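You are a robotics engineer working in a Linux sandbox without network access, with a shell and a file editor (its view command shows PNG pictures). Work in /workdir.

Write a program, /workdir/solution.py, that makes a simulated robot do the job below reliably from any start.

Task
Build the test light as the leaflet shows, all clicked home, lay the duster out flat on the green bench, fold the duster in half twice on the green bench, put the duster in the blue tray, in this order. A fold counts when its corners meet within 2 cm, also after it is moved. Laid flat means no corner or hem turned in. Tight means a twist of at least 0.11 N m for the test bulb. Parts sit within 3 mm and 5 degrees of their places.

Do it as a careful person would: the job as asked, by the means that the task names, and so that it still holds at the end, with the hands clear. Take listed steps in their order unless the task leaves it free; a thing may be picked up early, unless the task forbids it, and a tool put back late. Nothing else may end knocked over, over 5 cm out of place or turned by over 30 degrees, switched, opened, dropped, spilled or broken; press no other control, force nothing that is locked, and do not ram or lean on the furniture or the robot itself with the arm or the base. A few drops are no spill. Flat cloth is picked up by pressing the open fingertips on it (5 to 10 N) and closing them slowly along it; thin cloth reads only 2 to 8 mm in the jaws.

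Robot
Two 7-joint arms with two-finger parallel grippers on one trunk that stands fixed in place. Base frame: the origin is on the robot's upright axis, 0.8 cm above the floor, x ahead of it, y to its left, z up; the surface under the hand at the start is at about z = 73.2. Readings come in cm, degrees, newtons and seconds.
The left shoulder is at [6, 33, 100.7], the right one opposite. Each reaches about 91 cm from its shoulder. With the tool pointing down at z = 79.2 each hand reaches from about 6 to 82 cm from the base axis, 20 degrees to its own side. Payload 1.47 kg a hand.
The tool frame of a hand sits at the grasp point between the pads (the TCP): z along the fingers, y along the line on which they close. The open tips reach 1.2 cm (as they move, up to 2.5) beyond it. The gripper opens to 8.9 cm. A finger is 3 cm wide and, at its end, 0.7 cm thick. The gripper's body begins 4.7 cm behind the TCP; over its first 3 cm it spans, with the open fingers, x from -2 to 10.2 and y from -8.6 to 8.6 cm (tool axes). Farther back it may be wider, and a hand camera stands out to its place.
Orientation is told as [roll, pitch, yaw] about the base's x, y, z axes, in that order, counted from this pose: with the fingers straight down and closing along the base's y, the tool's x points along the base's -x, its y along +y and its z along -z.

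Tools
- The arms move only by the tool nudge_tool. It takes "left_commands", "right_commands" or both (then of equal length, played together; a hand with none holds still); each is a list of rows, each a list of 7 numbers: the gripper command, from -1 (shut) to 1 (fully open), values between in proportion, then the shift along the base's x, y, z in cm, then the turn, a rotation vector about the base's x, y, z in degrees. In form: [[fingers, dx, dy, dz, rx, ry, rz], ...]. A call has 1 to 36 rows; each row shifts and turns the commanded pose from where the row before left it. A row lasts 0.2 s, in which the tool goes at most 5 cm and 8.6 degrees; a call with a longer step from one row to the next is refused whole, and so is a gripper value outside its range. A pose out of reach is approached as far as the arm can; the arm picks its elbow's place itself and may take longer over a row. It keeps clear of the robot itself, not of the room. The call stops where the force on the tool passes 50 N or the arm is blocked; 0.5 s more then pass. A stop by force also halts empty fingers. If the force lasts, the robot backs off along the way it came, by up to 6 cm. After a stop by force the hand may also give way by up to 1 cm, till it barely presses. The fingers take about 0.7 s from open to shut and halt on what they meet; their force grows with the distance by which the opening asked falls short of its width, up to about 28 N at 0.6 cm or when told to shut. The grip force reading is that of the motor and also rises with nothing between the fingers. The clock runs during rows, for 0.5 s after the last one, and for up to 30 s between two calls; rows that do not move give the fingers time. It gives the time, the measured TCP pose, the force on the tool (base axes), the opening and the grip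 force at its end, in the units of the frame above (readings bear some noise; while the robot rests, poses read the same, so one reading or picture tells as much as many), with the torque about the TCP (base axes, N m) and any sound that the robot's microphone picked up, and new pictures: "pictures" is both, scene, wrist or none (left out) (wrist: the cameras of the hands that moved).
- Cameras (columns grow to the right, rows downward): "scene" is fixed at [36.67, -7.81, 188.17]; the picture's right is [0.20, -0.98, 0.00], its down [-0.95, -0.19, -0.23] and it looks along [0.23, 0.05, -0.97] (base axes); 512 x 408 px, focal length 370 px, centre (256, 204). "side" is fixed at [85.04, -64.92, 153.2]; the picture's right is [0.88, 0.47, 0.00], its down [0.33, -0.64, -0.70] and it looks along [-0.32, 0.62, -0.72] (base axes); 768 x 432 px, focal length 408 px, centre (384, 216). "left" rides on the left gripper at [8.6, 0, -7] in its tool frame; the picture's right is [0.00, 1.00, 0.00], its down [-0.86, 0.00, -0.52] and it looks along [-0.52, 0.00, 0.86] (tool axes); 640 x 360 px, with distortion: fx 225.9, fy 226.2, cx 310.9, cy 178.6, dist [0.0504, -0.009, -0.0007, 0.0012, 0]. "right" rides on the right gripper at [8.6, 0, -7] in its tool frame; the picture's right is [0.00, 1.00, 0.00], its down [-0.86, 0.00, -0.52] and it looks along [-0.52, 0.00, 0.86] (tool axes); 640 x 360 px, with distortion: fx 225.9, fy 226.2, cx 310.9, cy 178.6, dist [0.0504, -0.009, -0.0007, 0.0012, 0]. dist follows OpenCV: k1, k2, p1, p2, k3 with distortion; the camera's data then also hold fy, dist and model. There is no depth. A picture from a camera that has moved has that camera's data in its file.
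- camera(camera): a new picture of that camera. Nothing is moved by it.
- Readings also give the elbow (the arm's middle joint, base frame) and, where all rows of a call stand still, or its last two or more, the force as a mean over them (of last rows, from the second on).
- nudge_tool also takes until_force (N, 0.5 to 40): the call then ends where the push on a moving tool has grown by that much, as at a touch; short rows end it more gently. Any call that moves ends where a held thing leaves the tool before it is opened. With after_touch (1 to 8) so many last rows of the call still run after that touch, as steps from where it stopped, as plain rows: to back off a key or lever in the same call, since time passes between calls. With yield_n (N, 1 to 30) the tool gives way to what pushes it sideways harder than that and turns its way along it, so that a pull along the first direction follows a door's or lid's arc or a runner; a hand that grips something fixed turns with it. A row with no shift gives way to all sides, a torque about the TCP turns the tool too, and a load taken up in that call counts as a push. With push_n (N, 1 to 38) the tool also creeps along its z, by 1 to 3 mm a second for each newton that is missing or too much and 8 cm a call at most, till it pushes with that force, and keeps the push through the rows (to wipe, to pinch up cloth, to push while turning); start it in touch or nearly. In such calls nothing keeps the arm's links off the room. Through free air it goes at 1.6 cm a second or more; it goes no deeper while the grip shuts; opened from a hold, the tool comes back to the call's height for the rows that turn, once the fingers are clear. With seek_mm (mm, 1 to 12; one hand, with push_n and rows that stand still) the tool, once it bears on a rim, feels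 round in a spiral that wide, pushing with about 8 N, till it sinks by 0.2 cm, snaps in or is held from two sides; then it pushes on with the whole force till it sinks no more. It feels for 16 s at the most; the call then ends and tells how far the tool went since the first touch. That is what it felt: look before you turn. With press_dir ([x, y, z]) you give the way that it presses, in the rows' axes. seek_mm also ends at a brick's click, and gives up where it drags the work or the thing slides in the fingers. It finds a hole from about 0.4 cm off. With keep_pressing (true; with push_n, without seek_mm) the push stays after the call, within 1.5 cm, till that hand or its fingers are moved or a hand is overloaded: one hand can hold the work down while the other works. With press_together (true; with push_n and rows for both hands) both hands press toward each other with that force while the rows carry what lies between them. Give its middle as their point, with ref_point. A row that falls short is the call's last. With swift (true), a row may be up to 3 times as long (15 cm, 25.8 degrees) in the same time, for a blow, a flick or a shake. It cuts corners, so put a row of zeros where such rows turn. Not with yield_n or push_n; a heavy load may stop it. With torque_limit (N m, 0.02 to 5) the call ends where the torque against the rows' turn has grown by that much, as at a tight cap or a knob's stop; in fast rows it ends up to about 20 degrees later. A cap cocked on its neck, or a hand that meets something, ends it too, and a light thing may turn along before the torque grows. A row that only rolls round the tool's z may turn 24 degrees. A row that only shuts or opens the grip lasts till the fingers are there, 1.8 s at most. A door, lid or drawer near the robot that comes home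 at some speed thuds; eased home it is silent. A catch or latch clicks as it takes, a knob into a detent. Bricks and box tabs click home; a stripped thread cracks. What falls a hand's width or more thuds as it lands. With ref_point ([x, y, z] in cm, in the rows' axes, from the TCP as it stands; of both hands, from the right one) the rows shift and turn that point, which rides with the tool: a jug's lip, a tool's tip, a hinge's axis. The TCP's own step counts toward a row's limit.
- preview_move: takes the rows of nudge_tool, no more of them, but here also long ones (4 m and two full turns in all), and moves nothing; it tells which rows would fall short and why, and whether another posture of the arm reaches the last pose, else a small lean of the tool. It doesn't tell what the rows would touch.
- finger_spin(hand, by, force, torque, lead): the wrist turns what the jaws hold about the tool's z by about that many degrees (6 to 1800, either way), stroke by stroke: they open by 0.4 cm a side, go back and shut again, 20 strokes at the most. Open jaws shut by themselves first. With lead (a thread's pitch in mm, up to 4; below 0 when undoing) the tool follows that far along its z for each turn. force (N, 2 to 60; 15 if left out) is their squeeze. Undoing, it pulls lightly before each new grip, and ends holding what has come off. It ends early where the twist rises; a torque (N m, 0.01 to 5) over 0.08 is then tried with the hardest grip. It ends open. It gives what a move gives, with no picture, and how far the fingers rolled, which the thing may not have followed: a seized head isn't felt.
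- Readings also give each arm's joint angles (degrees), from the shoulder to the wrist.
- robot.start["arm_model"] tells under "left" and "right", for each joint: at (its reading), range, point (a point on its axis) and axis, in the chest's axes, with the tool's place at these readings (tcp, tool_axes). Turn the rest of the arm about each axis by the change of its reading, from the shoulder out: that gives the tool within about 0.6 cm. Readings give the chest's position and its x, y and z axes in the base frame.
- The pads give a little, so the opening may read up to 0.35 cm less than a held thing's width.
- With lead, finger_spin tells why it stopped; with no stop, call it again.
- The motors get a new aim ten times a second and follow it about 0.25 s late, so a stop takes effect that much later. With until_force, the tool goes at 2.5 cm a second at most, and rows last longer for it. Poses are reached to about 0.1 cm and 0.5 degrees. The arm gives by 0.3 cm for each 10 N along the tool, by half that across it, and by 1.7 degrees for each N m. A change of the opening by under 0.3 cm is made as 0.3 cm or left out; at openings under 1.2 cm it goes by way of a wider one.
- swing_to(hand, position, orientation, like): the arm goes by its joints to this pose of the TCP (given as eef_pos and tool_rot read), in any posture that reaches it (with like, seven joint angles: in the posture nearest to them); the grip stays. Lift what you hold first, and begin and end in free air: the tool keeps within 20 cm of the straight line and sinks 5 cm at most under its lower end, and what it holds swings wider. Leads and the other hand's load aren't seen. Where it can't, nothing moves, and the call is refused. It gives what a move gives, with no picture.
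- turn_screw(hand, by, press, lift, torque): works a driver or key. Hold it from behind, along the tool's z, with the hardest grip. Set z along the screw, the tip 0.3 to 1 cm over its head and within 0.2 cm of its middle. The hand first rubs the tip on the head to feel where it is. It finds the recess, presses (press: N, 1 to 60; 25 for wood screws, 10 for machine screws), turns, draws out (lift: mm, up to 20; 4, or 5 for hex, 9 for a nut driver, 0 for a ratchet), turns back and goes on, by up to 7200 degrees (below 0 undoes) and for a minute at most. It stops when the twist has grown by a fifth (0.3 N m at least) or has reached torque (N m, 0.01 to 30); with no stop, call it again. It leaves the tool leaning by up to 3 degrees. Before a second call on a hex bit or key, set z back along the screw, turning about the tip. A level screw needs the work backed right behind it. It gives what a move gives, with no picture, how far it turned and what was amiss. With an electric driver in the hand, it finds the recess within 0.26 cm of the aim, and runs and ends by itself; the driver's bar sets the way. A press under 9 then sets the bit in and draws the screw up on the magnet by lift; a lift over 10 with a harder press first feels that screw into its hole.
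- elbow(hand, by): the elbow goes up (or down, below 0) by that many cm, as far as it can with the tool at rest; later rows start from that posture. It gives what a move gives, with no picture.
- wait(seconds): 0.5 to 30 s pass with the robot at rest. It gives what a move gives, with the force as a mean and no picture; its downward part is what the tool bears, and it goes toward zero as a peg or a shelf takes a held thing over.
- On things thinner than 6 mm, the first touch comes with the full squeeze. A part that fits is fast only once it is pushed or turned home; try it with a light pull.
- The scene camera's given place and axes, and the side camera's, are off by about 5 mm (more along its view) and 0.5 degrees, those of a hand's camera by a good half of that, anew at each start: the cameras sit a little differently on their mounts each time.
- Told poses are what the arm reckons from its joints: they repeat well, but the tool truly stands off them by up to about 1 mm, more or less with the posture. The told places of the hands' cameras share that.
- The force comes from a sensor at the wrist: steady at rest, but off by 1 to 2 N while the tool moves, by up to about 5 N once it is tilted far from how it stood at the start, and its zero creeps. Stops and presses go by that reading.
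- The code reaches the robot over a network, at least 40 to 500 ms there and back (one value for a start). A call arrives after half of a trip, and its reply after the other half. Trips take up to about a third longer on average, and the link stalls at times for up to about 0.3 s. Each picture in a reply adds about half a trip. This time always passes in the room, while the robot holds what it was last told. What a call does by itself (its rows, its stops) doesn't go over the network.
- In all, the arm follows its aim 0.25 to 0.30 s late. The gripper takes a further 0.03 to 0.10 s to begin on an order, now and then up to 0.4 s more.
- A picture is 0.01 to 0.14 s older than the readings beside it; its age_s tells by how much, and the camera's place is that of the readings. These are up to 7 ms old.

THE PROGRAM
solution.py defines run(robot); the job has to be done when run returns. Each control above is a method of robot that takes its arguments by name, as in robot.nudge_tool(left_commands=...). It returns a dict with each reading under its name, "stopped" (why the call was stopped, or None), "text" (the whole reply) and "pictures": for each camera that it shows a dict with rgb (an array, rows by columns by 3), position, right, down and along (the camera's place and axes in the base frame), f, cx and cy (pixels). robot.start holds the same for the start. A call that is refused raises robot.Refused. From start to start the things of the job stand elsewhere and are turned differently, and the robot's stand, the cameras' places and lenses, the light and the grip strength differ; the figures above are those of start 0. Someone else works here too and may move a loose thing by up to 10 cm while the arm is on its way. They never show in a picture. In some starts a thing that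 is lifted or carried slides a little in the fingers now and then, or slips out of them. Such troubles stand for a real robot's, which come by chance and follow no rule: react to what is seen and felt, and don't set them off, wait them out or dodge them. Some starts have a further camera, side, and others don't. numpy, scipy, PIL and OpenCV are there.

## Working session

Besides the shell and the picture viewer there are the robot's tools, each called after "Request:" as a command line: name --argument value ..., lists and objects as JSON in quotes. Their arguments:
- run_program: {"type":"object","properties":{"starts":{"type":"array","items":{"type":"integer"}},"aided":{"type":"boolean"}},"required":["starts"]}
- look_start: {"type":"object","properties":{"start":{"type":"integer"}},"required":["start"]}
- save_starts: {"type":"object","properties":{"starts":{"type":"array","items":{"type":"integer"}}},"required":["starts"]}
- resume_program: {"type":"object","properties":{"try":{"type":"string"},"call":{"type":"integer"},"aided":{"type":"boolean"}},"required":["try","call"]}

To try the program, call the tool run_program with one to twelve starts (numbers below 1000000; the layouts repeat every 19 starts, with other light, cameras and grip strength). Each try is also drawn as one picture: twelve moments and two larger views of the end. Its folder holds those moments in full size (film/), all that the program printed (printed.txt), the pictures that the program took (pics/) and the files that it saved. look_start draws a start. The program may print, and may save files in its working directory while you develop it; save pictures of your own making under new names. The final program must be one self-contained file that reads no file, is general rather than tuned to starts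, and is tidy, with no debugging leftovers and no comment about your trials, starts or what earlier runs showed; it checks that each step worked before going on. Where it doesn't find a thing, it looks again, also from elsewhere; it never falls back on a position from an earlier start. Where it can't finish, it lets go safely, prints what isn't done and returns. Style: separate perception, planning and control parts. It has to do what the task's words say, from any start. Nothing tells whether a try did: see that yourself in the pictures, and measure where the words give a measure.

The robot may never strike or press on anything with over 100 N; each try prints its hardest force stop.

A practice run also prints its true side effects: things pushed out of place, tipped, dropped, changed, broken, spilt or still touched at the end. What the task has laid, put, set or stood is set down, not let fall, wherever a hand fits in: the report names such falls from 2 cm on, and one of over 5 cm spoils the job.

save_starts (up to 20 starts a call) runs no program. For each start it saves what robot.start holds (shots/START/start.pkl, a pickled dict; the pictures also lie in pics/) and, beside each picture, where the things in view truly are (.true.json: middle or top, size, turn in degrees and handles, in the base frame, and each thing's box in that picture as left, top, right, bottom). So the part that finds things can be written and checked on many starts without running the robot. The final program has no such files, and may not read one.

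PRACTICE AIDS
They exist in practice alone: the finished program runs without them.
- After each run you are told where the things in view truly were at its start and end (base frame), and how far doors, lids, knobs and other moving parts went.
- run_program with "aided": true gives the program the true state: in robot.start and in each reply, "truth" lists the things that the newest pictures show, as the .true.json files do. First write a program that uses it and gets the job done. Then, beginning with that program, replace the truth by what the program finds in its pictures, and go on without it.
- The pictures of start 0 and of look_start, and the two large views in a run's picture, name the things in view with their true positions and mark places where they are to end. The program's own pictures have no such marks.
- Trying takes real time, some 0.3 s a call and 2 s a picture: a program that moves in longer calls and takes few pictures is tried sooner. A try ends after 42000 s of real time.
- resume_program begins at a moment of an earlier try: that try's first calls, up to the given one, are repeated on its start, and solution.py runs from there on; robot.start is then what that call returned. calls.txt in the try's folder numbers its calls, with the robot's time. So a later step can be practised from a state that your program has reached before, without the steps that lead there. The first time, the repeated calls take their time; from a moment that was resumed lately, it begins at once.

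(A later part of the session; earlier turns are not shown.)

```bash
cd /workdir && for k in 0 2 5 7 13 3 9 8 6 16 1 4; do echo "$k $(grep -E 'pinch|hem\[|land|end x' runs/120_start$k/log.txt | cut -c6- | sed "s/  */ /g; s/[][,'()]/ /g; s/  */ /g" | tr '\n' '|')"; done; cat > dev/held.py <<'E'
import sys; sys.path.insert(0,'dev'); from lib import *
ims=[]
for k in sys.argv[2:]:
    d='runs/%s_start%s'%(sys.argv[1],k); n=int(re.search(r' f1 \S+ v(\d+)',open(d+'/log.txt').read()).group(1)); V=[loadv(f) for f in sorted(glob.glob(d+'/v/*'))[n-5:n]]
    H=[v for v in V if v.opening<1]; v=V[-1]; C=apply(inverse(v.d['frame']),v.d['truth']['duster']['own_corners']); c=C.mean(0)[:2]
    top=v.sample(v.rgb,at_height(grid(c-(5,16),c+(5,16)-.01,1/15),.2))[::-1,::-1,::-1].copy()
    for p in C: cv2.circle(top,(int((c[1]+16-p[1])*15),int((c[0]+5-p[0])*15)),2,(0,0,255),1)
    cv2.putText(top,k,(220,20),0,.6,(255,255,255),1); ims.append(np.vstack([np.hstack([h.rgb[130:290,190:430,::-1] for h in H]),cv2.resize(top,(480,150))]))
cv2.imwrite('m.png',np.vstack([np.hstack(ims[i:i+3]) for i in range(0,len(ims),3)]))
E
python dev/held.py 120 13 3 9 8 6 16
```

```text
0  pinch 0.2 0.23 0 0 #568 al -0.3 0.1 24.7 24.1 ac 13.7 -13.3 -13.7 13.6 z 0.0 0.0 0.0 0.1| hem 0.6 -0.0 -0.1 -0.1 0.2 0.23 #574 al -0.4 -0.5 -12.4 -12.3 ac 13.8 -12.4 -13.9 13.4 z 12.1 11.2 0.0 0.0| end x-1 2.2 -1.3 2.1 0.2 | land 0.2 lean30| land 0.33 lean24|
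2  pinch 0.25 0.25 0 0 #642 al -0.4 0.4 24.9 23.9 ac 13.7 -13.1 -13.7 13.8 z 0.1 0.1 0.1 0.2| hem 0.5 -0.5 -0.0 -0.5 0.25 0.25 #648 al -0.5 0.4 -12.7 -12.6 ac 13.7 -13.2 -14.1 13.1 z 12.1 12.2 0.1 0.1| end x-6 1.2 -0.3 1.2 0.1 | land 0.2 lean24| land 0.31 lean30|
5  pinch 0.19 0.19 0 0 #548 al -0.2 0.0 24.6 24.1 ac 13.5 -13.3 -13.9 13.7 z 0.0 0.0 0.0 0.0| hem -0.5 -0.6 0.4 -0.9 0.19 0.19 #554 al -0.2 0.1 -12.5 -13.4 ac 13.6 -13.3 -14.5 13.0 z 12.1 12.0 0.0 0.0| end x-1 2.0 -0.7 1.8 0.6 | land 0.19 lean30| land 0.31 lean30|
7  pinch 0.2 0.2 0 0 #567 al 24.8 24.5 -0.1 -0.1 ac -14.0 13.4 13.6 -13.4 z 0.1 0.2 0.1 0.1| hem -0.1 0.3 -1.0 0.0 0.2 0.2 #573 al -12.8 -11.6 -0.1 -0.0 ac -13.6 13.5 13.6 -13.4 z 0.2 0.1 12.2 12.4| end x4 0.2 -0.9 -0.1 0.4 | land 0.2 lean30|
13  pinch 0.2 0.73 0 0 #605 al -0.2 -0.1 24.9 24.1 ac 13.4 -12.7 -13.9 13.3 z 0.0 0.4 0.0 0.1| hem 0.4 -0.4 -0.2 0.1 0.2 0.2 #611 al -0.1 -0.0 -12.8 -12.4 ac 13.4 -12.8 -14.1 13.0 z 12.0 12.5 0.0 0.0| end x4 0.4 -1.3 -0.1 0.2 | land 0.2 lean30| land 0.33 lean30|
3  pinch 0.2 0.2 0 0 #631 al -0.0 -0.0 24.6 24.3 ac 13.6 -12.5 -14.0 13.0 z -0.0 1.5 -0.0 0.2| hem 1.3 -0.5 -0.1 -0.4 0.2 0.2 #637 al -0.0 -0.1 -12.8 -11.4 ac 13.6 -12.7 -14.1 13.1 z 11.9 13.6 -0.0 -0.0| end x-9 2.5 -1.1 2.5 -0.1 | land 0.2 lean24| land 0.33 lean30|
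9  pinch 0.2 0.2 0 0 #584 al -0.3 0.2 24.7 24.5 ac 13.8 -13.1 -13.9 13.5 z -0.0 -0.0 0.1 0.3| hem 0.0 -0.8 -0.4 -1.2 0.2 0.2 #590 al -0.3 0.3 -12.9 -13.2 ac 13.8 -12.3 -14.5 12.7 z 12.2 11.4 0.1 0.1| end x-2 2.4 -0.6 2.1 0.0 | land 0.2 lean30| land 0.31 lean30|
8  pinch 0.24 0.2 0 0 #655 al -0.5 -0.1 24.8 23.8 ac 13.6 -13.3 -13.5 13.8 z -0.0 -0.1 -0.0 0.2| hem 1.1 -0.5 0.5 -0.4 0.24 0.2 #661 al -0.4 -0.0 -12.1 -11.9 ac 13.8 -13.4 -14.1 13.3 z 12.1 11.6 -0.0 -0.0| end x3 0.9 0.0 -0.2 0.0 | land 0.2 lean30| land 0.29 lean30|
6  pinch 0.15 0.2 0 0 #572 al -0.8 0.6 24.8 23.9 ac 13.3 -12.9 -13.2 13.8 z -0.1 -0.1 -0.1 -0.1| hem 0.1 -0.5 0.3 -1.0 0.15 0.2 #578 al -0.8 0.6 -11.9 -13.2 ac 13.3 -13.0 -14.4 12.8 z 12.0 11.9 -0.1 0.0| end x3 1.5 -0.8 1.0 0.0 | land 0.2 lean30| land 0.27 lean30|
16  pinch 0.2 0.31 0 0 #693 al -0.3 24.0 24.7 0.2 ac -13.5 -13.5 13.7 13.0 z 0.4 0.3 0.0 0.0| hem 1.2 0.5 1.2 0.2 0.2 0.2 #699 al -0.3 -11.6 -11.2 0.3 ac -13.5 -13.5 13.9 13.1 z 12.5 0.0 0.0 12.0|
1  pinch 0.36 0.22 0 21 #653 al 24.5 -0.8 -1.6 24.2 ac 13.1 11.9 -13.8 -13.9 z -0.0 -0.0 -0.0 0.2| hem 1.5 1.6 1.0 1.8 0.22 0.22 #659 al -10.8 -0.2 -1.2 -12.2 ac 14.4 11.5 -14.0 -12.3 z 0.2 11.2 11.8 -0.0| end x3 -0.5 -0.1 0.5 0.1 | land 0.22 lean30| land 0.32 lean30|
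4  pinch 0.33 0.33 0 0 #639 al 24.4 0.0 -0.2 24.3 ac 13.8 12.8 -12.7 -13.0 z 0.0 1.6 1.6 0.1| hem 0.1 0.4 0.5 0.9 0.2 0.24 #645 al -12.3 0.0 -0.0 -12.4 ac 14.1 12.8 -12.8 -12.5 z 0.0 13.7 13.7 0.0| end x4 0.4 -0.7 -0.5 -0.1 | land 0.2 lean30| land 0.33 lean30|
```

View /workdir/m.png

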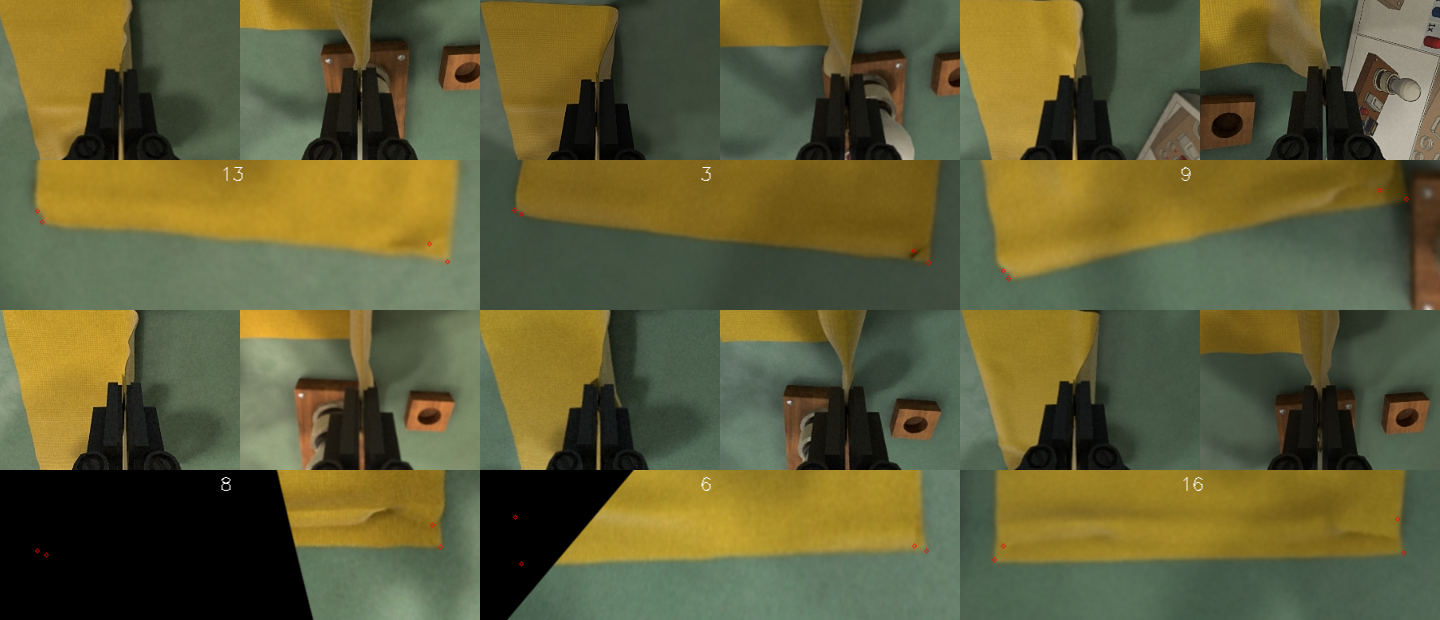

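```bash
cd /workdir; ls dev; grep -n "def \|\"\"\"" /tmp/src_105/80_duster.py | cut -c1-190 | tail -24
```

```text
a1.py
base0.py
c1.py
cal0.py
ch.py
cl0.py
crops.py
e1.py
e2.py
e3.py
e3h.py
e4.py
e5.py
e6.py
e7.py
e8.py
ed.py
edge.py
f1tab.py
f2tab.py
fake.py
flip0.py
flip1.py
fold0.py
held.py
hooks.py
kin0.py
last2.py
lay.py
lib.py
mid.py
mont.py
pic.py
pv.py
reach2.py
scoop.py
shots.py
st.py
steps.py
steps.txt
t1.py
t2.py
t3.py
tile.py
tops.py
trace.py
v.py
v098.py
v105.py
v110.py
w1.py
w2.py
x1.py
y.py
13:        """Looks over the bench between the board and the wall."""
24:    def finish(self):
45:    def is_in_tray(self, places):
48:    def level(self):
49:        """The height of the duster's outline."""
52:    def look(self):
53:        """The duster's whole outline, from above the place where it should be or else from wherever it is found."""
69:    def check_unmoved(self, hand, duster):
74:    def spread(self, duster):
75:        """Drags the next corner out; what trails behind it is drawn flat."""
80:    def tug(self, duster, way, goal):
85:    def drag(self, space, poses, opening):
86:        """Comes down from the first pose, slides through the next ones under a light push, and goes up to the last."""
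94:    def fold_first(self, duster):
95:        """Folds the flat duster with both hands, or drags it toward its place if they can't do that where it is."""
103:    def fold(self, duster, lay, nip):
104:        """The duster is swung along briskly as it lands, so that its lower end trails. The fingers spread their pleats."""
118:    def find_hem(self, team, lay, nip):
119:        """How far off the plan the hem that is on the bench lies, for each hand."""
129:    def fold_second(self, duster):
130:        """Folds the strip, once it lies at its place with its open side to the left."""
147:    def stow(self, duster):
157:    def pinch(self, duster, lay, push, thickness):
158:        """Pinches up a pleat with each hand. Its thickness tells whether all layers are cleanly in the fingers."""
```

```bash
cd /workdir; for r in 106 107 108 109 111 112; do echo "== $r"; sed -n '/^def exp/,$p' runs/$r*/solution.py | grep -c flat_trial; ./lg.sh $r 9 190 | grep -v look; done
```

```text
== 106
0
ogready #%d%_N0; nearfstartK0; scoopfKmakeshots=True
 ~~~~~^^^^^^^^^^^^^^^^^^^^^
e "solution.py" line 2373 in scoop
eam.movemakextoplean8.8step=.8; nearfriseK0; shots and hshotfrise
~~~~~~~~^^^^^^^^^^^^^^^^^^^^^^^^^^^^^^
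e "solution.py" line 1419 in move
aise Mishapstop
path>.Mishap: stopped in row 5 right hand: the arm was blocked hand on something outside; the commanded pose is now the measured one

== 107
0
or hp in zipf.cell.handsmake-.86208.8: h.travelspp8.8
 ~~~~~~~~^^^^^^^^^^
e "solution.py" line 1515 in travel
elf.followspace space.routeself goal opening or self.opening load direct=True load
 ~~~~~~~~~~~^^^^^^^^^^^^^^^^^^^^^^^^^^^^^^^^^^^^^^^^^^^^^^^^^^^^^^^^
e "solution.py" line 892 in route
aise Mishap"there is no clear way for the hand"
path>.Mishap: there is no clear way for the hand

== 108
1
e0.3 k1.1 H2.5 p3 | 0.00.3 0.00.1 | z0 0.04 | 0.10.3 0.10.1 | 0.10.3 -1.5-2.4 | 0.5-0.5 -3.1-1.4
e0.6 k1.0 H2.5 p3 | 0.81.7 0.00.1 | z0 0.04 | 0.31.6 0.10.1 | -1.0-0.9 -1.6-2.4 | -2.60.1 -3.2-1.4
e0.6 k0.6 H2.5 p3 | 0.61.5 0.00.1 | z0 0.07 | 0.31.5 0.10.1 | -0.7-1.0 -1.2-2.4 | -2.30.0 -2.8-1.4
e1.0 k0.6 H2.5 p3 | 0.51.5 0.00.1 | z0 -0.02 | 0.31.6 0.00.1 | -1.1-1.0 -1.4-2.4 | -2.70.0 -3.0-1.4
e0.3 k1.4 H2.5 p3 | 0.31.5 0.00.1 | z0 0.08 | 0.41.5 0.20.1 | -1.6-1.0 -1.9-2.1 | -3.20.0 -3.5-1.1
e1.0 k1.0 H2.5 p3 | 0.31.5 0.00.4 | z0 -0.01 | 0.51.9 -0.00.7 | -1.7-1.1 -2.0-2.4 | -3.3-0.1 -3.6-1.4
e1.4 k0.3 H2.5 p3 | 0.31.4 0.00.1 | z0 0.04 | 0.71.8 0.10.1 | -1.1-1.2 -1.5-2.4 | -2.7-0.2 -3.1-1.4
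== 109
0
e "solution.py" line 2204 in g
=fself*a**k
e "solution.py" line 2166 in _logged
ry: r=_callselfname**kw
 ~~~~~^^^^^^^^^^^^^^^^
e "solution.py" line 1367 in call
aise Refusalf"{name} was refused: {refusal}" from None
path>.Refusal: nudge_tool was refused: row 1 steps farther than a row can; nothing moved

== 111
0
 push x -0.3 0.5 z -0.5 0.2
 rise x -0.5 0.3 z 0.1 0.3
 shut x -0.6 0.4 z 0.3 0.9 0.16
 nine #23 x -10.3 -21.9 3.6 2.8 y 36.4 17.2 13.7 40.8 z 0.2 4.4 0.5 0.2 0.16 8.89
 apex #26 x -6.1 -17.1 3.6 2.8 y 35.8 24.9 13.7 40.8 z 0.2 1.2 0.5 0.2 0.16 8.89
 five #29 x -4.4 -8.1 3.6 2.8 y 36.5 27.0 13.7 40.8 z 0.2 1.3 0.5 0.2 0.16 8.89
 down #32 x -4.2 -7.2 3.6 2.8 y 35.9 27.1 13.7 40.8 z 0.2 1.3 0.5 0.2 0.16 8.89
 up #34 x -4.3 -7.3 3.6 2.9 y 36.0 27.1 13.7 40.9 z 0.2 1.3 0.5 0.2 4.02 8.89
== 112
0
 #6 SHORT left hand out of reach approached as far as the arm can: row 1 row 1: the arm would meet the robots body; short by 1.9 cm and 0.0 degrees
15  66. -34. -20. 181. -60. 28. 2.  51. -42. 0. 188. -35. 23. -16. 1.8
 #7 SHORT left hand out of reach approached as far as the arm can: row 1 row 1: the arm would meet the robots body; short by 1.9 cm and 0.0 degrees
13  66. -34. -20. 181. -60. 28. 2.  51. -55. -1. 193. -29. 31. -24. 3.8
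19  -8. -27. -35. 180. 0. 10. 40. -24. -23. -3. 177. 47. 14. 10. 0.0
17  -2. -36. -60. 180. -50. 17. 71. -24. -29. -3. 181. 42. 15. 16. 0.1
15  5. -65. -81. 181. -81. 45. 88. -24. -37. -1. 186. 36. 17. 23. 0.1
 #13 SHORT left hand out of reach approached as far as the arm can: row 1 row 1: joint 4 at its end 1 is at the shoulder; short by 2.0 cm and 0.0 degrees
13  6. -65. -81. 181. -81. 45. 88. -25. -48. 0. 191. 30. 23. 31. 2.1
```

```bash
cd /workdir
sed -n 1,60p src/10_models.py | cut -c1-170; grep -n "def attitude" -A14 src/00_head.py; cat > /tmp/t3.py <<'E'
import sys; sys.path.insert(0,'dev'); from fold0 import *
def poses(hem,az,roll,st):
    along=np.array([1.,0]); runs,hs,leans,ws=np.transpose(st)[...,None]
    R=np.array([turn(at_height(heading(-90)*l,0))@attitude(az,np.array([0,1.])*roll) for l in leans]); y=R[:,:,1]*np.sign(R[0,0,1])
    return tips_at(hem+runs*[1,0,0]+hs*UP+y*ws/2,R,ws)
for k in range(19):
    C,S=setup(k); sp=S.space(more=[apply(inverse(h.frame),STAND+h.arm.shoulder) for h in C.hands]); o=[]
    for lean in (20,14,8):
        best=[]
        for y in (35,39,42.5):
          for az in (90,-90):
            rolls=np.array([0,12,-12,24,-24,35,-35])
            st=[(-.8,5,lean,8.8),(-.8,-lean/10,lean,8.8),(1.4,1.3,lean,8.8),(2.9,1.3,lean/2,1.3)]
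            i,c=sp.best(C.left,[poses(np.array([-24.2,y,0]),az,r,st) for r in rolls],abs(rolls)/3,8.8,.3)
            if i is not None: best.append((abs(rolls[i])+(az<0),c,y,az,rolls[i]))
        o.append('%d: '%lean+(' '.join('y%d%s r%d'%(b[2],'+-'[b[3]<0],b[4]) for b in sorted(best)[:3]) or '---'))
    print(k,C.left.shoulder[:2].round(),' | '.join(o),flush=True)
E
python /tmp/t3.py
```

```text
# ======================================================================================
# Shapes of the gripper, the kit, the duster and the tray
# ======================================================================================

TIME_LIMIT = 2700  # Seconds on the robot's clock.
FULL_OPENING = 8.88
PAD_HALF_WIDTH = 1.55
ARM_STIFFNESS = 4.5e4  # N cm per radian, about the shoulder.
BOARD_SIZE = np.array([9.0, 18.0, 2.2])
RIM_TOP = 2.8
USUAL_BENCH_HEIGHT = 74
BULB_PITCH = 0.36
TIGHT_TWIST = 0.11  # N m.
DUSTER_SIDE = 27.4
SQUARE = np.array([[(-1, 1), (-1, -1)], [(1, 1), (1, -1)]]) * DUSTER_SIDE / 2
TUG_OPENING, TURN_OPENING, NIP_OPENING, RELEASE_OPENING = 1.5, 7.5, 3.2, 3.6
NIP_DEPTH, NIP_INSET = 1.2, 1.6  # How far from the hem and from the side a corner is pinched.
OVERHANG = 1.7  # How far a hem juts over the bench's front edge to be scooped up.
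HEM_RUN = 3.0  # How far the hands have gone when the lower hem of the hanging duster comes to rest.
PRESS_HEIGHT = 0.4  # From here the fingertips feel their way down onto the cloth.
TRAY_SIDE, TRAY_HEIGHT, TRAY_FLOOR = 20.0, 2.8, 0.4
CLUTTER_EDGE_HEIGHT, CLUTTER_HEIGHT = 3.6, 7
LEAFLET_HEIGHT, LEAFLET_SLOPE = 28, 2.5
BACK_ROW = 44  # From this far behind the bench's front edge, things may rise as the leaflet does.


def tip_reach(opening):
    """How far the fingertips stand beyond the TCP."""
    return np.interp(opening, [0, 2.2, 3.3, 4.39, 5.5, 6.68, 7.8, 8.88], [2.5, 2.54, 2.48, 2.37, 2.2, 1.96, 1.63, 1.22])


def tips_at(point, rotation, opening=0.0):
    """The tool pose that puts the fingertips at a point."""
    return pose_of(np.asarray(point, float) - rotation[..., :3, 2] * tip_reach(opening), rotation[..., :3, :3])


def gripper_boxes(opening):
    """Low and high corners of boxes round one half of the gripper; the other half is mirrored in y."""
    tip, pad = tip_reach(opening), opening / 2
    return np.array([[(-PAD_HALF_WIDTH, pad, tip - 4), (PAD_HALF_WIDTH, pad + 0.68, tip)],
                     [(-0.9, pad, tip - 4), (0.9, pad + 1.25, tip - 0.85)],
                     [(-1.4, pad, tip - 5.2), (1.4, pad + 2.4, tip - 3.9)],
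                     [(-1.3, 0.6 * pad, -8.5), (1.3, min(pad + 4.9, 8.6), tip - 5.2)],
                     [(-3.4, -1, -26), (3.4, 5.1, -4.3)],
                     [(-6, -1, -26), (5, 3.5, -7.4)],
                     [(5, -1, -12), (11.8, 1.9, -6)]])


def box(low, high):
    return np.array(list(itertools.product(*zip(low, high))), float)


def slab(size_x, size_y, bottom, top):
    return box((-size_x / 2, -size_y / 2, bottom), (size_x / 2, size_y / 2, top))


def lathe(*profile, angles=range(0, 360, 15)):
    """Corners of a body turned about z from (height, radius) pairs."""
    return np.concatenate([at_height(heading(np.array(angles)) * radius, z) for z, radius in profile])

97:def attitude(azimuth, lean=(0, 0)):
98-    """Tool rotation: the camera side faces `azimuth`, the fingers lean by the level vector `lean`."""
99-    return turn([lean[1], -lean[0], 0]) @ turn(UP * (azimuth + 180)) @ TOOL_DOWN
100-
101-
102-def azimuth_and_lean(rotation):
103-    axis = rotation[:3, 2]
104-    lean = unit(axis[:2]) * np.degrees(np.arctan2(length(axis[:2]), -axis[2]))
105-    return bearing(turn([-lean[1], lean[0], 0]) @ rotation[:3, 0]), lean
106-
107-
108-def grid(low, high, step):
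109-    """Points of a level raster, indexed [x, y]."""
110-    return np.stack(np.meshgrid(*(np.arange(a, b + step / 2, step) for a, b in zip(low, high)), indexing="ij"), -1)
111-
0 [-55.  37.] 20: y42+ r0 y35+ r0 y39+ r0 | 14: y42+ r0 y35+ r0 y39+ r0 | 8: y42+ r0 y35+ r0 y39+ r0
1 [-41.  14.] 20: y42+ r0 y39+ r0 y35+ r-12 | 14: y42+ r0 y39+ r0 y35+ r0 | 8: y42+ r0 y39+ r0 y35+ r0
2 [-46.  33.] 20: --- | 14: y42+ r-12 y39+ r-24 y35+ r-24 | 8: y42+ r-12 y39+ r-12 y42- r-12
3 [-69.  33.] 20: y35+ r0 y39+ r0 y42+ r0 | 14: y35+ r0 y39+ r0 y42+ r0 | 8: y35+ r0 y39+ r0 y42+ r0
4 [-49.  45.] 20: y35- r12 | 14: y39+ r12 y35- r12 y39- r12 | 8: y35+ r0 y39+ r0 y35- r0
5 [-42.  38.] 20: --- | 14: --- | 8: ---
6 [-46.  45.] 20: --- | 14: y35- r12 y39- r24 y42- r24 | 8: y35+ r12 y39+ r12 y35- r12
7 [-37.  51.] 20: --- | 14: --- | 8: ---
8 [-46.  40.] 20: --- | 14: y42+ r-24 y35- r24 | 8: y35+ r12 y35- r12 y42+ r-24
9 [-57.  25.] 20: y42+ r0 y39+ r0 y35+ r0 | 14: y42+ r0 y39+ r0 y35+ r0 | 8: y42+ r0 y39+ r0 y35+ r0
10 [-55.  35.] 20: y42+ r0 y39+ r0 y35+ r0 | 14: y42+ r0 y39+ r0 y35+ r0 | 8: y42+ r0 y39+ r0 y35+ r0
11 [-53.  39.] 20: y42+ r-12 y39+ r-12 y35+ r-12 | 14: y35+ r0 y42+ r0 y39+ r0 | 8: y35+ r0 y42+ r0 y39+ r0
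12 [-38.  51.] 20: --- | 14: --- | 8: ---
13 [-49.  36.] 20: --- | 14: y42+ r-12 y42- r-12 y39+ r-24 | 8: y42+ r0 y42- r0 y39+ r-12
14 [-52.  52.] 20: y35- r0 y39- r0 y42- r0 | 14: y42+ r0 y39+ r0 y35+ r0 | 8: y35+ r0 y39+ r0 y42+ r0
15 [-57.  33.] 20: y42+ r0 y39+ r0 y35+ r0 | 14: y42+ r0 y39+ r0 y35+ r0 | 8: y42+ r0 y39+ r0 y35+ r0
16 [-39.  31.] 20: --- | 14: y42+ r-24 | 8: y39+ r-24 y42+ r-24 y39- r-24
17 [-54.  45.] 20: y39+ r0 y35- r0 y39- r0 | 14: y35+ r0 y39+ r0 y42+ r0 | 8: y35+ r0 y39+ r0 y42+ r0
18 [-57.  42.] 20: y39+ r0 y42+ r0 y35+ r0 | 14: y35+ r0 y39+ r0 y42+ r0 | 8: y35+ r0 y39+ r0 y42+ r0
```

```bash
cd /workdir && cat > /tmp/t3.py <<'E'
import sys; sys.path.insert(0,'dev'); from fold0 import *
def rng(ys,ok):
    lab,n=ndimage.label(ok); return ','.join('%d..%d'%(ys[lab==i][0],ys[lab==i][-1]) for i in range(1,n+1)) or '-'
ys=np.arange(-14,44,1.)
for k in range(19):
    C,S=setup(k); sp=S.space(more=[apply(inverse(h.frame),STAND+h.arm.shoulder) for h in C.hands]); o=[]
    for h in C.hands:
        for az in (90,-90):
            P=np.array([hem_poses(np.array([-24.2,y,0]),np.array([1.,0]),az,Carry.SCOOP) for y in ys])
            c=sp.strain(h,P.reshape(-1,4,4)).reshape(len(ys),-1).max(1)
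            ok=np.array([x<np.inf and sp.clearance(p[:4],8.8).min()>.3 for x,p in zip(c,P)])
            o.append('%s%s %-14s'%(h.side[0],'+-'[az<0],rng(ys,ok)))
    print('%2d'%k,*o,flush=True)
E
python /tmp/t3.py; grep -n "STAND" src/10*; grep "#63[0-3]" runs/120_start7/log.txt | cut -c1-200; grep "#67[0-4]" runs/120_start3/log.txt | cut -c1-330
```

```text
 0 l+ 31..43         l- -14..43        r+ -14..38        r- -             
 1 l+ 36..43         l- -14..-7        r+ -14..6         r- -             
 2 l+ -              l- -14..16        r+ -13..36        r- -             
 3 l+ -14..43        l- -14..43        r+ -14..30        r- -5..30        
 4 l+ -              l- -14..30        r+ -3..43         r- -             
 5 l+ -              l- -14..18        r+ -5..43         r- -             
 6 l+ -              l- -14..28        r+ -7..43         r- -             
 7 l+ -              l- -14..19        r+ 1..38          r- -             
 8 l+ -              l- -14..23        r+ -12..41        r- -             
 9 l+ 19..43         l- -14..32        r+ -14..31        r- -             
10 l+ 30..43         l- -14..40        r+ -12..38        r- -             
11 l+ -              l- -14..32        r+ -4..43         r- -             
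12 l+ -              l- -14..20        r+ -2..39         r- -             
13 l+ -              l- -14..21        r+ -14..36        r- 29..36        
14 l+ -14..-13       l- -14..42        r+ 2..43          r- -             
15 l+ 28..43         l- -14..39        r+ -14..35        r- -             
16 l+ -              l- -14..9         r+ -14..21        r- -             
17 l+ 39..40         l- -14..40        r+ -14..43        r- 40..43        
18 l+ -14..-10,35..43 l- -14..43        r+ -8..43         r- -             
141:STAND = skin([box((0, -14, -31), (9.7, 14, -26.7)), slab(12, 12, -26.7, 6)], 1.5)  # An arm's foot, from its shoulder.
1374 PRINT #632 The duster: stopped in row 13 (left hand): the arm was blocked; the commanded pose is now the measured one; looking again.
1266    #674 SHORT left hand out of reach, approached as far as the arm can: row 7 (row 7: the arm is stretched; short by 0.5 cm and 0.0 degrees)
1266 PRINT #674 The duster: the arm falls short; looking again.
```

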